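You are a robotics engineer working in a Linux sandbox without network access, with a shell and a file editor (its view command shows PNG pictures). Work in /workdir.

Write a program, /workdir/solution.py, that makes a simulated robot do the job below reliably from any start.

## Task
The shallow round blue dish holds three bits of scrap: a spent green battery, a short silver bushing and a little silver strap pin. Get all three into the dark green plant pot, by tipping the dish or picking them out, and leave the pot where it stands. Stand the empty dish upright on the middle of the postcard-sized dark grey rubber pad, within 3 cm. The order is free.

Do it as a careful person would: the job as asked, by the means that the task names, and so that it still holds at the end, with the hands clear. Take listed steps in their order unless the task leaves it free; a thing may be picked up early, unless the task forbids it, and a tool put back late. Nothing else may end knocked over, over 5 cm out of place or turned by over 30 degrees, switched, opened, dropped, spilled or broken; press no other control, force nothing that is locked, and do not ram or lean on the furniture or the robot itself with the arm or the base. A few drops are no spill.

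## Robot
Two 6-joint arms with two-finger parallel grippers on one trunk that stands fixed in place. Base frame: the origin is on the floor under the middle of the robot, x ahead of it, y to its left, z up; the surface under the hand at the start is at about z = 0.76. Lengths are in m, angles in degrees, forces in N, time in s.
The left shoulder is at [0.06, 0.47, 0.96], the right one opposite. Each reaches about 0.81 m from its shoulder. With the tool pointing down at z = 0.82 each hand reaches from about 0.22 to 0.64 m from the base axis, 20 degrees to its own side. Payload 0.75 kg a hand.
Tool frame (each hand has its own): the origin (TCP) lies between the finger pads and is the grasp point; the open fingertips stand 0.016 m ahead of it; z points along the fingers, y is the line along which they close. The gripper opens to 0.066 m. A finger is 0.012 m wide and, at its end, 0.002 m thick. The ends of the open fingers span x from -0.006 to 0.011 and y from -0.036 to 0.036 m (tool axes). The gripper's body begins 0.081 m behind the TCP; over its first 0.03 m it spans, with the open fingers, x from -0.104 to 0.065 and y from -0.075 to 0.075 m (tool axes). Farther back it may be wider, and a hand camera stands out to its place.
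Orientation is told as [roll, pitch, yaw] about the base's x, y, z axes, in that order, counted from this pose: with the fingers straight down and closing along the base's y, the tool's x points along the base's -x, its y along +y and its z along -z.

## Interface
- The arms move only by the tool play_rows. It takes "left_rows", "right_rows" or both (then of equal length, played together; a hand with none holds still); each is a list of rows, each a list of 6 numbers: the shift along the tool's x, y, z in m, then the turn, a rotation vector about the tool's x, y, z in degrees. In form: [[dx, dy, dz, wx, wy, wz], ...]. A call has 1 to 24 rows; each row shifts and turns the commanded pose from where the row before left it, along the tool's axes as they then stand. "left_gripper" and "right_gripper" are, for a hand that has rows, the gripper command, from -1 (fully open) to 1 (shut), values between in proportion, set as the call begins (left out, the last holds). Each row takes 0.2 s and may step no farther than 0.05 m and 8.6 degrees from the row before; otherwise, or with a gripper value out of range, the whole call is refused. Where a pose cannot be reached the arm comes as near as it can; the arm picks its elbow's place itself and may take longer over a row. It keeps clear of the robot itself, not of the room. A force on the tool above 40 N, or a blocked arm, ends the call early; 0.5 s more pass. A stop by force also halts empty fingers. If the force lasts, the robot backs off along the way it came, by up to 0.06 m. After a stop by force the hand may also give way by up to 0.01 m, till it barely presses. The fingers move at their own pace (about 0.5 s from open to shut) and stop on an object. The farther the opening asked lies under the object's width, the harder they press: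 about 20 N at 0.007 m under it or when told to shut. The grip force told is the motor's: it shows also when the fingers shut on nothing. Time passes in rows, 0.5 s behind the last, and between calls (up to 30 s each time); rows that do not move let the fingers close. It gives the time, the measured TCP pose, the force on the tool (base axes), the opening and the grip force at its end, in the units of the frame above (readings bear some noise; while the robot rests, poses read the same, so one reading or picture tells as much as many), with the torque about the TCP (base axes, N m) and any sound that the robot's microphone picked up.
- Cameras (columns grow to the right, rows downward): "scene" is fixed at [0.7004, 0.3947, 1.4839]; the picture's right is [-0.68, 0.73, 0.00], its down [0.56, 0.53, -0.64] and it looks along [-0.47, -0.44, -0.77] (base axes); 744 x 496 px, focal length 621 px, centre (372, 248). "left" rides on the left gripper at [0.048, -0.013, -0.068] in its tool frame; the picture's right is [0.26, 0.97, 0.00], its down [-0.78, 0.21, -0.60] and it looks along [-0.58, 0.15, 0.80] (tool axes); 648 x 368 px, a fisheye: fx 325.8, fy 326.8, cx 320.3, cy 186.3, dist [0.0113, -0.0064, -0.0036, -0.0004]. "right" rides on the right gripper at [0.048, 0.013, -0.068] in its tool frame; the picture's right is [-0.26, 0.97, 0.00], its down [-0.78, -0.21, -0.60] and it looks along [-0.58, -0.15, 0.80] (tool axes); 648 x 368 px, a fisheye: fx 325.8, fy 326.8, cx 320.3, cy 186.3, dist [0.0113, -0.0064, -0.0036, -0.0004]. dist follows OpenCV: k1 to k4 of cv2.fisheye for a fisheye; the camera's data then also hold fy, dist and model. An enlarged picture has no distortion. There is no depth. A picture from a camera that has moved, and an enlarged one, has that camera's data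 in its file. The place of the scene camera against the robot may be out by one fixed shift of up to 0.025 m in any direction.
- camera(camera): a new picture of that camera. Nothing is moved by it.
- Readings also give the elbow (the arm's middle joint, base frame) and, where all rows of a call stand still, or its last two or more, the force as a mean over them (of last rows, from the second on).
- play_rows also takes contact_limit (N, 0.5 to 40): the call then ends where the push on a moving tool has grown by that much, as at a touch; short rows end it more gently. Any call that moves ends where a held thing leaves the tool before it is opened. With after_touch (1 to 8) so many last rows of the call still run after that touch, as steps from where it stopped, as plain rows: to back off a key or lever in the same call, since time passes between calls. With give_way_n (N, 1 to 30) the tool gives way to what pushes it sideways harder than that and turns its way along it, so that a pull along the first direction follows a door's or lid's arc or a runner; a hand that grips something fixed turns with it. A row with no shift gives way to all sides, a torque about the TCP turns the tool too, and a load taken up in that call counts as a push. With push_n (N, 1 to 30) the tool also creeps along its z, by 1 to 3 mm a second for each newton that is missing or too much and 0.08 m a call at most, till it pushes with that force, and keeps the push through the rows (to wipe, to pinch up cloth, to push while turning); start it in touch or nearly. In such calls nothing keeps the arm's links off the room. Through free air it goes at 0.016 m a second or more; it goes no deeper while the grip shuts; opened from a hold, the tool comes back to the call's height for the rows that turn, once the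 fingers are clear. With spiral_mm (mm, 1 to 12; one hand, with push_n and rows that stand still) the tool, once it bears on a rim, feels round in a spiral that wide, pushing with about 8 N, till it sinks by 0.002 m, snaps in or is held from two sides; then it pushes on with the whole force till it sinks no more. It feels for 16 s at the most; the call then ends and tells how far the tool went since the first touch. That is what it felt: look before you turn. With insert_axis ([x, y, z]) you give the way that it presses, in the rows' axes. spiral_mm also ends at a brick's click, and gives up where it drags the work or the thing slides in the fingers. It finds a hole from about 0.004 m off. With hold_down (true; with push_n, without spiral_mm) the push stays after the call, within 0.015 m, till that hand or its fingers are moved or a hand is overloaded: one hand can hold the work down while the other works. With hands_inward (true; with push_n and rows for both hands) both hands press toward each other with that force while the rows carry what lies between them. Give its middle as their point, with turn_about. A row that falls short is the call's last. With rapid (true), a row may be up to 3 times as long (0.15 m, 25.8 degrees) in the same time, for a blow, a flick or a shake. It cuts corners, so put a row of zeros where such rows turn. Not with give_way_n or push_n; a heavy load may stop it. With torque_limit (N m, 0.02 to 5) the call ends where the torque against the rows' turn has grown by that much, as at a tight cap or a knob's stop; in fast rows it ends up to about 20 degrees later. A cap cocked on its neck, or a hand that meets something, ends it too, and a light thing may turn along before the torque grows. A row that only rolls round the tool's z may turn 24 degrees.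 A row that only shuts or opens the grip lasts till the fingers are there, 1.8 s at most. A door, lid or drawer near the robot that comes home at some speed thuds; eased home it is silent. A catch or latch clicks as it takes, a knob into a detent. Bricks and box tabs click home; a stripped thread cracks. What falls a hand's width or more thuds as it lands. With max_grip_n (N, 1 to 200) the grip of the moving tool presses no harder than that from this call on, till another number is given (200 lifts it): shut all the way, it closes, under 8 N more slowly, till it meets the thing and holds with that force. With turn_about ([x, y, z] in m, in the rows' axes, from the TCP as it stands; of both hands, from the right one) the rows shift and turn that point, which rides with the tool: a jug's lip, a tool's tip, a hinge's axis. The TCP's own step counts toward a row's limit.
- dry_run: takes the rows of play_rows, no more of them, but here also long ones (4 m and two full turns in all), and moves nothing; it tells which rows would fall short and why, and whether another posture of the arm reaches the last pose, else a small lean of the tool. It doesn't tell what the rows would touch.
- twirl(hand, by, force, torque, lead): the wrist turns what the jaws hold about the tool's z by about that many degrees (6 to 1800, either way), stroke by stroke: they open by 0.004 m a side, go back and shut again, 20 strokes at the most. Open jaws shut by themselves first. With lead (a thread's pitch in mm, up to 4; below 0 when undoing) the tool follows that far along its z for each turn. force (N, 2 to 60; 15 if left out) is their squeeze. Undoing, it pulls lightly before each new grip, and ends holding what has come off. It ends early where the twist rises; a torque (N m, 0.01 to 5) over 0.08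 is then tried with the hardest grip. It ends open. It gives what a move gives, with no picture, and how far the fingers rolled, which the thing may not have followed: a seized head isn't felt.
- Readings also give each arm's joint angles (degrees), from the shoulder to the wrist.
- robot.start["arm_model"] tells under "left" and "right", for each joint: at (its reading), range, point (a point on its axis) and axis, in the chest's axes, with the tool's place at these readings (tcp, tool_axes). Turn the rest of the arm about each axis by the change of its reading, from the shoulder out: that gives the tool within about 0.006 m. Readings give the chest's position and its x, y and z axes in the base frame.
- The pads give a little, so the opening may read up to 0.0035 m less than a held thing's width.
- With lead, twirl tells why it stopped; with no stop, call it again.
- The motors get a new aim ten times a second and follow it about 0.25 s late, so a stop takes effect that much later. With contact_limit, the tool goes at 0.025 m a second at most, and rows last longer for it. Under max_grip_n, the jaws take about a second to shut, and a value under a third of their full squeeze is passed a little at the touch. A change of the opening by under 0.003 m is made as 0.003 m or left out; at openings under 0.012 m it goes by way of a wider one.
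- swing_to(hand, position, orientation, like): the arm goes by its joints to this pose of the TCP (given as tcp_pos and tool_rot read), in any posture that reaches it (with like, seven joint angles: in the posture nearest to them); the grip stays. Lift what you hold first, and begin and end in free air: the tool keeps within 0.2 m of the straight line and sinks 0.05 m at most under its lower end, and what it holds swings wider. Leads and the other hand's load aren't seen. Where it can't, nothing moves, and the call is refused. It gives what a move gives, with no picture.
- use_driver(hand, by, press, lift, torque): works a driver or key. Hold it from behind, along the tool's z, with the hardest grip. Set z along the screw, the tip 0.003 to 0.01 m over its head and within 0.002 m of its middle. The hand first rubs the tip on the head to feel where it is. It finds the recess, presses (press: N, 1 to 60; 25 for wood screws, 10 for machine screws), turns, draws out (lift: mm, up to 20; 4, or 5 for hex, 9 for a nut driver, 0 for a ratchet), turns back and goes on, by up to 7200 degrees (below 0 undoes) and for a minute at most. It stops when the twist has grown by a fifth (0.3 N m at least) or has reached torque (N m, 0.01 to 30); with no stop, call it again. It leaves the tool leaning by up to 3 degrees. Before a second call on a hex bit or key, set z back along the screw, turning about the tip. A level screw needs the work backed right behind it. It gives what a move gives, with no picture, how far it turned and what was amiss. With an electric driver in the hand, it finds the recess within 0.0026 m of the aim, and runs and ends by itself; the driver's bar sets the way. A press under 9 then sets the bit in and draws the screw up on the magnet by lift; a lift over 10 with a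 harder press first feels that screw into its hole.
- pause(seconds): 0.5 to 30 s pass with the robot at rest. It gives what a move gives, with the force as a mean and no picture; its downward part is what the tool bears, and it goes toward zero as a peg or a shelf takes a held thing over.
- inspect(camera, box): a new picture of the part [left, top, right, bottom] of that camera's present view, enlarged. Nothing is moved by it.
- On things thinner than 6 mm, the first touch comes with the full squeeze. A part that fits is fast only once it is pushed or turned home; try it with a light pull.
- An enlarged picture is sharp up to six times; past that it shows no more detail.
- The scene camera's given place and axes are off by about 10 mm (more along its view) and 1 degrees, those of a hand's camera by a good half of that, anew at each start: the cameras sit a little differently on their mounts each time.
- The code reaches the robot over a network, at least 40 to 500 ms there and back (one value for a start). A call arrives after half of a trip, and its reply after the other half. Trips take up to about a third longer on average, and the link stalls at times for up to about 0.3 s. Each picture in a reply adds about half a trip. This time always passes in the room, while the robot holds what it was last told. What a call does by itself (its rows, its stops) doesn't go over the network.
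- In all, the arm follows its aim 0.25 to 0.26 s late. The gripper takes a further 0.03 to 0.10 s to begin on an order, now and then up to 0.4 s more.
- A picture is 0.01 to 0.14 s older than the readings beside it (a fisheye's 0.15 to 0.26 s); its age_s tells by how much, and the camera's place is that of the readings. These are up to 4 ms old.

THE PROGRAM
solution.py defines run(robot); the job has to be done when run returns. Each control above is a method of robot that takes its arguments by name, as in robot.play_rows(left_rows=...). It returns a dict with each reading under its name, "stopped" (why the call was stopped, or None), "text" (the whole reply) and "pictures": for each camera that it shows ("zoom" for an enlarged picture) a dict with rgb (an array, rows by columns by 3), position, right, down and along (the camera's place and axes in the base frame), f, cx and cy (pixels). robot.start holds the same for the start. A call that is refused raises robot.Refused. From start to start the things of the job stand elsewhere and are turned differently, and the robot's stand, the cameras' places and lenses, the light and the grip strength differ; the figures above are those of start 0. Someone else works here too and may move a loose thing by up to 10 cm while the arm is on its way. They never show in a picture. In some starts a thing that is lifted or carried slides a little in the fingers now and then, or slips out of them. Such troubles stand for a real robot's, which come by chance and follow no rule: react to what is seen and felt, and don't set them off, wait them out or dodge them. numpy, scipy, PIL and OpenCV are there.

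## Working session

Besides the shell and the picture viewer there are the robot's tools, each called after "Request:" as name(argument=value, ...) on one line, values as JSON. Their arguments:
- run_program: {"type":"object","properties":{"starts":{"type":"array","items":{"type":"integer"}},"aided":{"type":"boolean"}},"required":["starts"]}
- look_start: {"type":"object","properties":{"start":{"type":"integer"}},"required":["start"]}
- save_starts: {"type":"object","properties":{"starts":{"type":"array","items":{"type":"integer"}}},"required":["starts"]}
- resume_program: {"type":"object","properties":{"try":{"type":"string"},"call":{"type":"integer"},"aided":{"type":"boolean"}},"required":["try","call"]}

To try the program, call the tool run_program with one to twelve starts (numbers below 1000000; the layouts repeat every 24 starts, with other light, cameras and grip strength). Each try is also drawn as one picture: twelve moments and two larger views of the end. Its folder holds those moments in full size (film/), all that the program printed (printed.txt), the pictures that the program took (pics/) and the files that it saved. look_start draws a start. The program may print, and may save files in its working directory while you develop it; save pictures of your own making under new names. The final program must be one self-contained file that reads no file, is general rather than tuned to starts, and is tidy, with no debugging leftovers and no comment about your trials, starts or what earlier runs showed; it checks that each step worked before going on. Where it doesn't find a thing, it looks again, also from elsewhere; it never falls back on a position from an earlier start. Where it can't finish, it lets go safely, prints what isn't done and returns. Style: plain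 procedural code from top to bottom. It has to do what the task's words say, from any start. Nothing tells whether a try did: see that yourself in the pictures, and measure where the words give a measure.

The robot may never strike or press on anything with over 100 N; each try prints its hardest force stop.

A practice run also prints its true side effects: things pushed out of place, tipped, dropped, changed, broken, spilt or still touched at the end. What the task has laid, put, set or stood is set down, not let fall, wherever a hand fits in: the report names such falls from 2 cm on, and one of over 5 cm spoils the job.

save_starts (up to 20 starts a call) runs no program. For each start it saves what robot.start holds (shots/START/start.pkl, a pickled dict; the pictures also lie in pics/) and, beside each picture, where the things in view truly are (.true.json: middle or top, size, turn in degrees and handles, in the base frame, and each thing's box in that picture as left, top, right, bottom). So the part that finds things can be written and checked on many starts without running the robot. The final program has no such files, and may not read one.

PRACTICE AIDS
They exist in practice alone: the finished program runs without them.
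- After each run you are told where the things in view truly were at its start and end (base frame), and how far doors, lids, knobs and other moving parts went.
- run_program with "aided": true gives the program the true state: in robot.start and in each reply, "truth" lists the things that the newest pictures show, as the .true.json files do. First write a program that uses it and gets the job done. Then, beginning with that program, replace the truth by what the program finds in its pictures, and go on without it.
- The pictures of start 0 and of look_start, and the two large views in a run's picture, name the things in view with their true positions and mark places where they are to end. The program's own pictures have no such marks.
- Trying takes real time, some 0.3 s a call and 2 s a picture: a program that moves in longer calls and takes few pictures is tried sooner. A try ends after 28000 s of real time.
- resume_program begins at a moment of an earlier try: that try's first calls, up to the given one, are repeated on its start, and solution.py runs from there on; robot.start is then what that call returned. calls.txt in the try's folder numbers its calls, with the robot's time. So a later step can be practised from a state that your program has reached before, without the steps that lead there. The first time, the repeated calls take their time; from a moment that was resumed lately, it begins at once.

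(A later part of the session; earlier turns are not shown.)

View /workdir/dev/a.png

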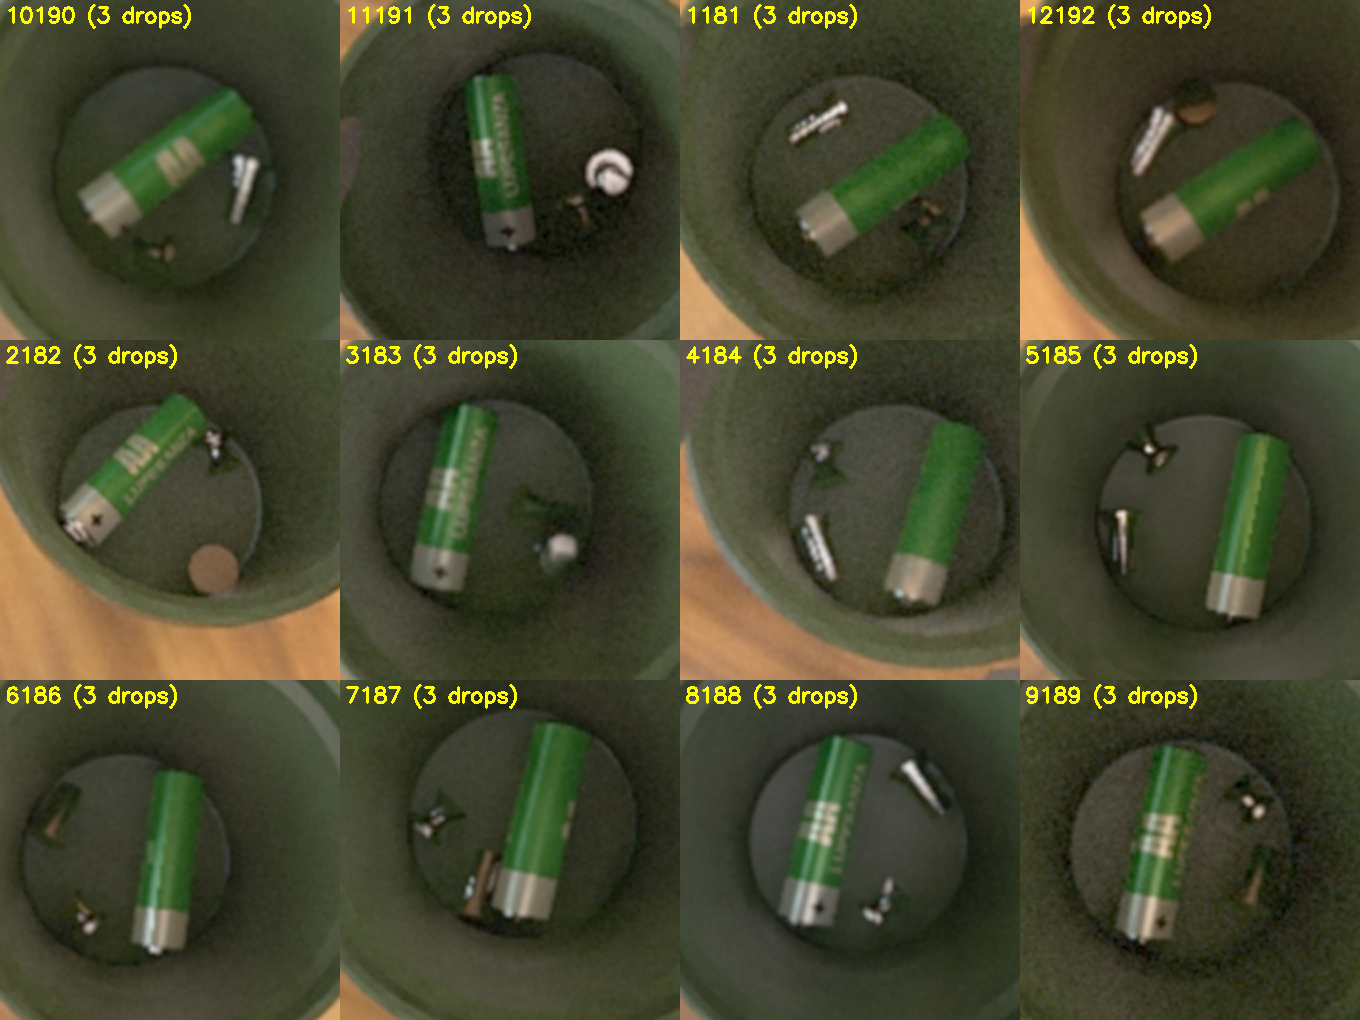

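View /workdir/dev/b.png

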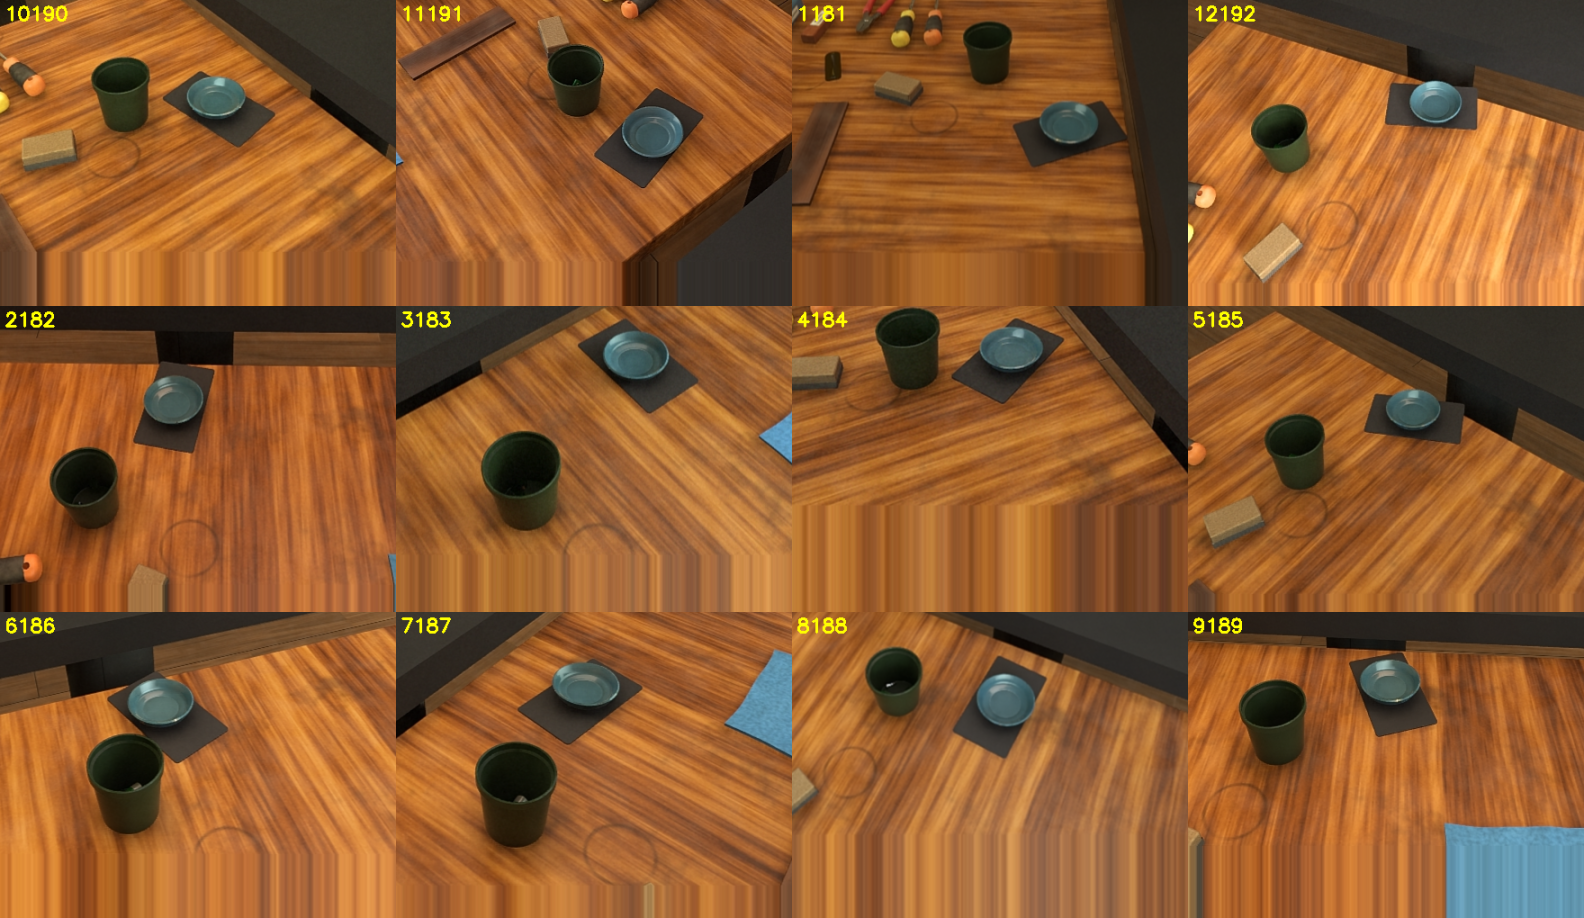

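```bash
cd /workdir && cat src/2_vision.py src/3_bits.py; grep -nE "open\(|imwrite|truth|pickle|print\(" solution.py; python -m pyflakes solution.py 2>&1 | head
```

```text
# ---------------------------------------------------------------- pictures

def axes_of(pic):
    return np.array([pic["right"], pic["down"], pic["along"]], float)


def project(pic, points):
    """Pixels at which the points show."""
    c = (np.asarray(points, float) - pic["position"]) @ axes_of(pic).T
    if pic.get("model") == "fisheye":
        off_axis = np.hypot(c[..., 0], c[..., 1]) + 1e-12
        angle = np.arctan2(off_axis, c[..., 2])
        scale = angle * np.polyval([*pic["dist"][::-1], 1.0], np.minimum(angle, 1.4) ** 2) / off_axis
    else:
        scale = 1.0 / np.maximum(c[..., 2], 1e-3)
    return np.stack([pic["cx"] + pic["f"] * scale * c[..., 0],
                     pic["cy"] + pic.get("fy", pic["f"]) * scale * c[..., 1]], -1)


def moved_camera(pic, rotation, shift):
    """The same picture with its camera turned about the origin and then shifted."""
    turned = {key: rotation @ pic[key] for key in ("right", "down", "along")}
    return {**pic, **turned, "position": rotation @ pic["position"] + shift}


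def prepared(pic):
    """Adds what the finders need: how wood-coloured each pixel is, and which pixels may be used."""
    rgb = cv2.GaussianBlur(pic["rgb"].astype(np.float32), (0, 0), 0.7)
    warmth = 2 * rgb[..., 0] - rgb[..., 1] - rgb[..., 2]
    usable = np.zeros(warmth.shape, np.float32)
    usable[2:-2, 2:-2] = 1
    return {**pic, "smooth": rgb, "warmth": warmth / max(np.percentile(warmth, 85), 60.0), "usable": usable}


def masked(pic, bodies, margin):
    """The picture without the pixels that the convex bodies (arrays of points) cover, and a margin round them."""
    usable = pic["usable"].copy()
    for points in bodies:
        hull = cv2.convexHull(np.round(project(pic, points)).astype(np.int32))
        cv2.fillConvexPoly(usable, hull, 0)
        cv2.polylines(usable, [hull], True, 0, 2 * margin)
    return {**pic, "usable": usable}


def sample(field, pixels):
    return map_coordinates(field, [pixels[..., 1], pixels[..., 0]], order=1, cval=0.0)


def top_view(pic, zone, z, cell):
    """The picture as it lies on the level plane z: colours, usable cells and each cell's place."""
    x, y = np.meshgrid(np.arange(zone[0], zone[1], cell), np.arange(zone[2], zone[3], cell), indexing="ij")
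    places = np.stack([x, y, np.full_like(x, z)], -1)
    pixels = project(pic, places).astype(np.float32)
    rgb = cv2.remap(pic["smooth"], pixels, None, cv2.INTER_LINEAR)
    return rgb, cv2.remap(pic["usable"], pixels, None, cv2.INTER_LINEAR) > 0.99, places


def likeness(rgb, name):
    """From 0 to 1, how well each colour suits the named thing."""
    r, g, b = rgb[..., 0], rgb[..., 1], rgb[..., 2]
    total = r + g + b + 20
    if name == "dish":
        return ramp((g + b - 2 * r) / total, -0.04, 0.06) * ramp((b - g) / total, -0.09, -0.04) * ramp(total, 70, 120)
    if name == "pot":
        return ramp((g - b) / total, 0.03, 0.08) * ramp((r - g) / total, 0.07, 0.01) * ramp(total, 300, 220)
    if name == "battery":
        return ramp((g - np.maximum(r, b)) / total, 0.05, 0.12)
    grey = ramp(np.abs(r - b) / total, 0.25, 0.19) * ramp((g - (r + b) / 2) / total, 0.05, 0.025)
    return grey * ramp(total, 480, 380)


def edges_along(pic, pixels, normals, reach):
    """The strongest step from a thing out to something warmer, within reach of each pixel along its normal.

    Where the picture tells which pixels are the thing's own, steps that begin on them are preferred.
    Gives the steps' pixels and which of them count: a faint one does not, nor does one in the wood's grain.
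    """
    offsets = np.arange(-reach - 2, reach + 2.01, 0.5)
    line = pixels[:, None] + normals[:, None] * offsets[None, :, None]
    slope = 10 * gaussian_filter1d(sample(pic["warmth"], line), 2.0, axis=1, order=1)
    slope *= gaussian_filter1d(sample(pic["usable"], line), 2.0, axis=1) > 0.97
    favour = 0.1 + sample(pic["own"], line - 3 * normals[:, None]) if "own" in pic else 1.0
    crest = slope >= np.maximum(np.roll(slope, 1, 1), np.roll(slope, -1, 1))
    row, peak = np.arange(len(line)), np.argmax((slope * favour * (crest + 0.3))[:, 4:-4], axis=1) + 4
    before, at, after = slope[row, peak - 1], slope[row, peak], slope[row, peak + 1]
    between = np.clip(0.5 * (before - after) / np.minimum(before - 2 * at + after, -1e-9), -1, 1)
    edges = pixels + normals * (offsets[peak] + 0.5 * between)[:, None]
    return edges, (at > 0.12) & (sample(pic["warmth"], edges - 3 * normals) < 0.55)


def fit_outline(pic, outline, guess, spread, reach):
    """Fits a model's parameters so that its outline lies on the picture's edges.

    outline(parameters) gives a function from parameters to pixels, and the outward normals there.
    Returns the parameters, the share of the outline that is in view, and the share of that on an edge.
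    """
    guess, spread = np.array(guess, float), np.array(spread, float)
    now = guess.copy()
    for window in (reach, reach, max(reach / 2, 4), max(reach / 4, 3), 3):
        pixels_at, normals = outline(now)
        edges, found = edges_along(pic, pixels_at(now), normals, window)
        for tolerance in (window, window / 2, window / 4, window / 4):
            pixels = pixels_at(now)
            miss = ((edges - pixels) * normals).sum(1)
            slopes = np.stack([((pixels_at(now + 0.01 * step) - pixels) * normals).sum(1) * 100
                               for step in np.diag(spread)], 1)
            weight = found / (1 + (miss / tolerance) ** 2) ** 2 / 4
            pull = slopes.T @ (weight * miss) - (now - guess) / spread
            now += spread * np.linalg.solve(slopes.T @ (weight[:, None] * slopes) + np.eye(len(now)), pull)
    pixels = pixels_at(now)
    in_view = sample(pic["usable"], pixels) > 0.99
    on_edge = found & in_view & (np.abs(((edges - pixels) * normals).sum(1)) < 1.8)
    return now, in_view.mean(), on_edge.sum() / max(in_view.sum(), 1)


def convex_outline(pic, placed):
    """An outline for fit_outline: the convex hull of the points that placed(parameters) gives."""
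    def outline(parameters):
        pixels = project(pic, placed(parameters))
        corners = cv2.convexHull(pixels.astype(np.float32), returnPoints=False)[:, 0]
        following = np.roll(corners, -1)
        sides = pixels[following] - pixels[corners]
        lengths = np.linalg.norm(sides, axis=1) + 1e-9
        along = np.linspace(0, lengths.sum(), 120, endpoint=False)
        side = np.searchsorted(np.cumsum(lengths), along, side="right")
        part = ((along - (np.cumsum(lengths) - lengths)[side]) / lengths[side])[:, None]

        def pixels_at(other):
            points = placed(other)
            return project(pic, points[corners[side]] * (1 - part) + points[following[side]] * part)
        return pixels_at, (sides[:, ::-1] * [1, -1] / lengths[:, None])[side]
    return outline


# ---------------------------------------------------------------- finding the dish, the pot, the pad and the fingers

def best_places(pic, name, zone, z, shapes):
    """Where a patch of the thing's colour has one of the shapes, best first: [(place, index of the shape)]."""
    rgb, usable, places = top_view(pic, zone, z, 0.003)
    colour, usable = (likeness(rgb, name) * usable).astype(np.float32), usable.astype(np.float32)
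    scores = []
    for shape in shapes:
        around = cv2.dilate(shape, np.ones((9, 9), np.uint8)) - cv2.dilate(shape, np.ones((3, 3), np.uint8))
        share = []
        for mask, least in ((shape, 0.5), (around, 0.3)):
            kernel = mask.astype(np.float32) / mask.sum()
            seen = cv2.filter2D(usable, -1, kernel, borderType=cv2.BORDER_CONSTANT)
            share.append(cv2.filter2D(colour, -1, kernel, borderType=cv2.BORDER_CONSTANT) / np.maximum(seen, least))
        scores.append(share[0] - share[1])
    score, which = np.max(scores, 0), np.argmax(scores, 0)
    found = []
    while len(found) < 3 and score.max() > 0.3:
        cell = np.unravel_index(np.argmax(score), score.shape)
        found.append((places[cell], which[cell]))
        score[np.linalg.norm(places - places[cell], axis=-1) < 0.05] = 0
    return found


def shape_cells():
    """The x and y of the cells in which shapes for best_places are drawn."""
    return np.mgrid[-36:37, -36:37] * 0.003


def on_level(pic, place, z):
    """A place seen by the scene camera, rid of that camera's error along its view."""
    return place - pic["along"] * (place[2] - z) / pic["along"][2]


def round_body(place, name, margin=0.0):
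    """Points whose hull covers the dish or the pot."""
    thing = DISH if name == "dish" else POT
    rim = place + circle(thing["rings"][0][0] + margin, 24)
    return np.vstack([rim, place + circle(FOOT_RADIUS + margin, 24) - thing["height"] * UP])


def find_round(pic, name, near=None):
    """The middle of the dish's or the pot's rim, or None, and how the picture leans against the level.

    A hand may lean by some degrees against its readings, so its picture is set level about the fingertips.
    """
    thing = DISH if name == "dish" else POT
    rings = np.vstack([circle(radius) - depth * UP for radius, depth in thing["rings"]])
    disc = (np.hypot(*shape_cells()) < thing["rings"][0][0]).astype(np.uint8)
    in_hand = "tip" in pic
    pivot = pic["tip"] if in_hand else np.zeros(3)
    spread = [0.02, 0.02, 0.015, 0.05, 0.05] if in_hand else [0.03, 0.03, 0.03, 1e-6, 1e-6]
    z = TABLE_Z + thing["height"]
    if name == "dish":
        pic = {**pic, "own": likeness(pic["smooth"], name)}

    def lean(v):
        return Rotation.from_rotvec([v[3], v[4], 0.0]).as_matrix()

    outline = convex_outline(pic, lambda v: (rings + v[:3] - pivot) @ lean(v).T + pivot)
    zone = ZONE if near is None else zone_around(near, 0.16)
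    guesses = [place for place, _ in best_places(pic, name, zone, z, [disc])] + ([] if near is None else [near])
    best, most = None, 0.0
    for place in guesses:
        reach = 0.013 * pic["f"] / np.linalg.norm(place - pic["position"])
        v, in_view, on_edge = fit_outline(pic, outline, [*place, 0, 0], spread, reach)
        if on_edge > 0.6 and in_view * on_edge > max(most, 0.22):
            best, most = v, in_view * on_edge
            if on_edge > 0.9:
                break
    if best is None:
        return None, np.eye(3)
    return best[:3] if in_hand else on_level(pic, best[:3], z), lean(best)


def find_pad(whole, things):
    """The middle of the pad, or None. things tells where dish and pot are; what they hide of it is left out.

    The robot's foot is grey too, so a pad counts only if it lies wholly in the picture and has wood round it.
    """
    pic = masked(whole, [round_body(place, name, 0.003) for name, place in things.items()], 2)
    zones = [ZONE] + [zone_around(place, 0.1) for place in things.values()]
    x, y = shape_cells()
    turns = np.radians(np.arange(0, 180, 10))
    shapes = [((np.abs(x * np.cos(a) + y * np.sin(a)) < PAD_SIZE[0] / 2)
               & (np.abs(y * np.cos(a) - x * np.sin(a)) < PAD_SIZE[1] / 2)).astype(np.uint8) for a in turns]
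    corners = np.array([[a * PAD_SIZE[0] / 2, b * PAD_SIZE[1] / 2, 0.0] for a in (-1, 1) for b in (-1, 1)])
    z = TABLE_Z + PAD_SIZE[2]
    outline = convex_outline(pic, lambda v: corners @ about_z(np.degrees(v[3])).T + v[:3])
    for place, which in (guess for zone in zones for guess in best_places(pic, "pad", zone, z, shapes)):
        reach = 0.012 * pic["f"] / np.linalg.norm(place - pic["position"])
        v, in_view, on_edge = fit_outline(pic, outline, [*place, turns[which]], [0.03, 0.03, 0.03, 0.2], reach)
        pixels_at, normals = outline(v)
        around = pixels_at(v) + 0.5 * reach * normals
        usable = sample(pic["usable"], around) > 0.99
        wood = (usable & (sample(pic["warmth"], around) > 0.5)).sum() / max(usable.sum(), 1)
        if in_view > 0.4 and on_edge > 0.75 and wood > 0.6 and sample(whole["usable"], pixels_at(v)).mean() > 0.8:
            return on_level(pic, v[:3], z)
    return None


def finger_points(points, opening, side):
    return (points + [0.0, opening / 2, 0.0]) * [1, side, 1]


def fit_mount(pic, opening):
    """By what rotation and shift a hand's camera is off, and the share of the fingers' outline that bears this out.

    The picture's camera has to be given in tool axes.
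    """
    points, ahead, sides = [], [], []
    for side in (-1, 1):
        corners = finger_points(FINGER_OUTLINE, opening, side)
        for first, stretch in ((0, (0.1, 0.97, 14)), (2, (0.2, 0.8, 6)), (3, (0.05, 0.7, 12))):
            for part in np.linspace(*stretch):
                points.append(corners[first] + part * (corners[first + 1] - corners[first]))
                ahead.append(points[-1] + 0.01 * (corners[first + 1] - corners[first]))
                sides.append([-side, side])
    points = np.array(points)
    normals = (project(pic, ahead) - project(pic, points))[:, ::-1] * sides
    normals /= np.linalg.norm(normals, axis=1, keepdims=True)

    shifts = np.mgrid[-9:10, -9:10, -8:9].reshape(3, -1).T * [0.0015, 0.0015, 0.0025] @ axes_of(pic)
    pixels = project(pic, points + shifts[:, None])
    contrast = sample(pic["warmth"], pixels + 4 * normals) - sample(pic["warmth"], pixels - 4 * normals)
    shift = shifts[np.argmax(np.clip(contrast, -0.3, 0.3).mean(1))]

    def pixels_at(v):
        return project(pic, Rotation.from_rotvec(v[3:]).apply(points) + v[:3])

    v, _, on_edge = fit_outline(pic, lambda _: (pixels_at, normals), [*shift, 0, 0, 0], [0.005] * 3 + [0.01] * 3, 8)
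    back = Rotation.from_rotvec(-v[3:]).as_matrix()
    return back, -back @ v[:3], on_edge


# ---------------------------------------------------------------- finding the bits

def round_bit(place):
    return {"place": place, "half": np.zeros(3)}


def blob_of(weight, places):
    """The middle of the weighted cells, the level direction of their length, and their spread along and across it."""
    weight, places = weight[weight > 0], places[weight > 0]
    spread, directions = np.linalg.eigh(np.cov(places[:, :2].T, aweights=weight, bias=True))
    return weight @ places / weight.sum(), np.append(directions[:, 1], 0.0), np.sqrt(np.maximum(spread[::-1], 0))


def smoothed(mask, gap, least):
    """The mask with gaps of up to so many cells filled, and without what is narrower than the least cells."""
    for operation, size in ((cv2.MORPH_CLOSE, gap), (cv2.MORPH_OPEN, least)):
        disc = cv2.getStructuringElement(cv2.MORPH_ELLIPSE, (size, size))
        mask = cv2.morphologyEx(mask.astype(np.float32), operation, disc)
    return mask


def glitter(rgb, inside):
    """Which cells lie on an edge, and how much the cells around each one hold hard edges of every direction.

    Chrome mirrors the room in small, hard patches. The sheen on glaze is soft, and the grain of wood runs one way.
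    """
    dx, dy = np.gradient(np.log(rgb + 0.25 * rgb.mean() + 1), axis=(0, 1))
    steepness = np.sqrt((dx ** 2 + dy ** 2).mean(-1))
    weight = ramp(steepness, 0.04, 0.09) * inside / (steepness ** 2 + 1e-9)
    xx, xy, yy = [cv2.GaussianBlur(weight * (a * b).mean(-1), (0, 0), 8) for a, b in ((dx, dx), (dx, dy), (dy, dy))]
    return ramp(steepness, 0.015, 0.05) * inside, xx + yy - np.hypot(xx - yy, 2 * xy)


def find_bits(pic, spot, radius, least_glitter):
    """The bits within the radius of a spot on a level surface, the surest first.

    Each has its place on the surface and, as a vector, half of what it is longer than wide.
    """
    rgb, usable, places = top_view(pic, zone_around(spot, radius + 0.011), spot[2] + BIT_RADIUS, 0.0005)
    inside, places = usable & (apart(places, spot) < radius), places - BIT_RADIUS * UP
    ground = cv2.medianBlur(rgb.astype(np.uint8), 41).astype(float)
    tints = [colour @ [2.0, -1.0, -1.0] / colour.sum(-1).clip(60) for colour in (rgb, ground)]
    foreign = np.maximum(ramp(np.abs(rgb - ground).max(-1) / (rgb.mean() + 1), 0.1, 0.3),
                         ramp(np.abs(tints[0] - tints[1]), 0.1, 0.2))
    bits = []

    green = smoothed((likeness(rgb, "battery") > 0.5) & inside, 1, 5)
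    if green.sum() > 400:
        middle, direction, _ = blob_of(green, places)
        along, across, _ = np.moveaxis((places - middle) @ about_z(bearing(direction)), -1, 0)
        ends = np.percentile(along[green > 0], [1, 99])
        # Beyond one end of the green sleeve lies the silver cap.
        silver = [(rgb.min(-1) * foreign)[np.hypot(along - end, across) < 0.004].sum()
                  for end in ends + [-0.005, 0.005]]
        shift = ends[0] + BATTERY_LENGTH / 2 if silver[1] > silver[0] else ends[1] - BATTERY_LENGTH / 2
        bits.append({"place": middle + shift * direction, "half": direction * (BATTERY_LENGTH / 2 - BIT_RADIUS)})
        inside &= (np.abs(along - shift) > BATTERY_LENGTH / 2 + 0.004) | (np.abs(across) > BIT_RADIUS + 0.003)

    while len(bits) < BITS:
        edges, score = glitter(rgb, inside)
        if score.max() < least_glitter:
            break
        solid = ramp(smoothed(foreign * smoothed(edges, 21, 1) * inside, 7, 11), 0.4, 0.8) + 1e-6
        middle = peak = places[np.unravel_index(np.argmax(score), score.shape)]
        for _ in range(3):
            middle, direction, spread = blob_of(solid * (apart(places, middle) < 0.0105), places)
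        half = direction * 3 * max(spread[0] - 1.4 * spread[1], 0.0)
        bits.append({"place": middle, "half": half, "chrome": score.max() > FAINT_GLITTER})
        inside &= (apart(places, middle) > 0.0105) & (apart(places, peak) > 0.005)
    return bits


def bit_at(pic, speck):
    """The bit that a speck on the bench belongs to. Chrome that mirrors the wood may show only at its two ends."""
    bits = find_bits(pic, speck, 0.04, 0.04)
    ends = [bit["place"] for bit in bits if bit.get("chrome") and apart(bit["place"], speck) < 0.02]
    if len(ends) == 2 and apart(*ends) < 0.02:
        return {"place": (ends[0] + ends[1]) / 2, "half": (ends[0] - ends[1]) / 4}
    bits = [bit for bit in bits if apart(bit["place"], speck) < BIT_RADIUS + np.linalg.norm(bit["half"])]
    return bits[0] if bits else round_bit(speck)


def find_strays(pic, things, zone, z):
    """The bits in the zone on the bench (at height z), the likeliest first. things tells where dish and pot are.

    Such a bit is green, or greyer than the wood on all sides of it, or far brighter than the pad on all sides of it.
    """
    clear = cv2.erode(top_view(pic, zone, z + BIT_RADIUS, 0.001)[1].astype(np.uint8), np.ones((11, 11), np.uint8))
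    bodies, pivot = [], pic.get("tip", np.zeros(3))
    for name, expected in things.items():
        place, lean = find_round(pic, name, expected)
        if place is None or "tip" not in pic:
            bodies.append(round_body(expected, name, 0.015 if "tip" in pic else 0.008))
        else:
            bodies.append((round_body(place, name, 0.001) - pivot) @ lean.T + pivot)
    pic = masked(pic, bodies, 2)
    rgb, usable, places = top_view(pic, zone, z + BIT_RADIUS, 0.001)
    total = rgb.sum(-1) + 30
    looks = np.dstack([(rgb[..., 2] - rgb[..., 0]) / total, 0.12 * np.log(total)])
    seen = cv2.GaussianBlur(usable.astype(np.float32), (0, 0), 2)
    looks = cv2.GaussianBlur(looks * usable[..., None], (0, 0), 2) / (seen[..., None] + 1e-6)
    lead, sides = np.ones(looks.shape), np.zeros(usable.shape)
    for shift in np.round(circle(14, 16)[:, :2]).astype(int):
        beside = np.roll(usable, shift, (0, 1))
        lead = np.where(beside[..., None], np.minimum(lead, looks - np.roll(looks, shift, (0, 1))), lead)
        sides += beside
    score = np.maximum(lead[..., 0], lead[..., 1] * (looks[..., 0] > -0.2)) * (sides > 8) * (seen > 0.9) * clear
    green = ramp((rgb[..., 1] - rgb[..., [0, 2]].max(-1)) / total, 0.08, 0.14) * usable
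    score = np.maximum(score, 0.25 * cv2.GaussianBlur(green, (0, 0), 4))
    strays = []
    while len(strays) < BITS and score.max() > 0.07:
        strays.append(bit_at(pic, places[np.unravel_index(np.argmax(score), score.shape)] - BIT_RADIUS * UP))
        score[apart(places, strays[-1]["place"]) < 0.02 + np.linalg.norm(strays[-1]["half"])] = 0
    return strays
1172:        print("Stopped:", trouble)
1178:        print(f"Not done: only {bench['in_pot']} of the {BITS} bits are known to be in the pot.")
1180:        print("Not done: the dish is not known to stand on the middle of the pad.")
python3.13: No module named pyflakes
```

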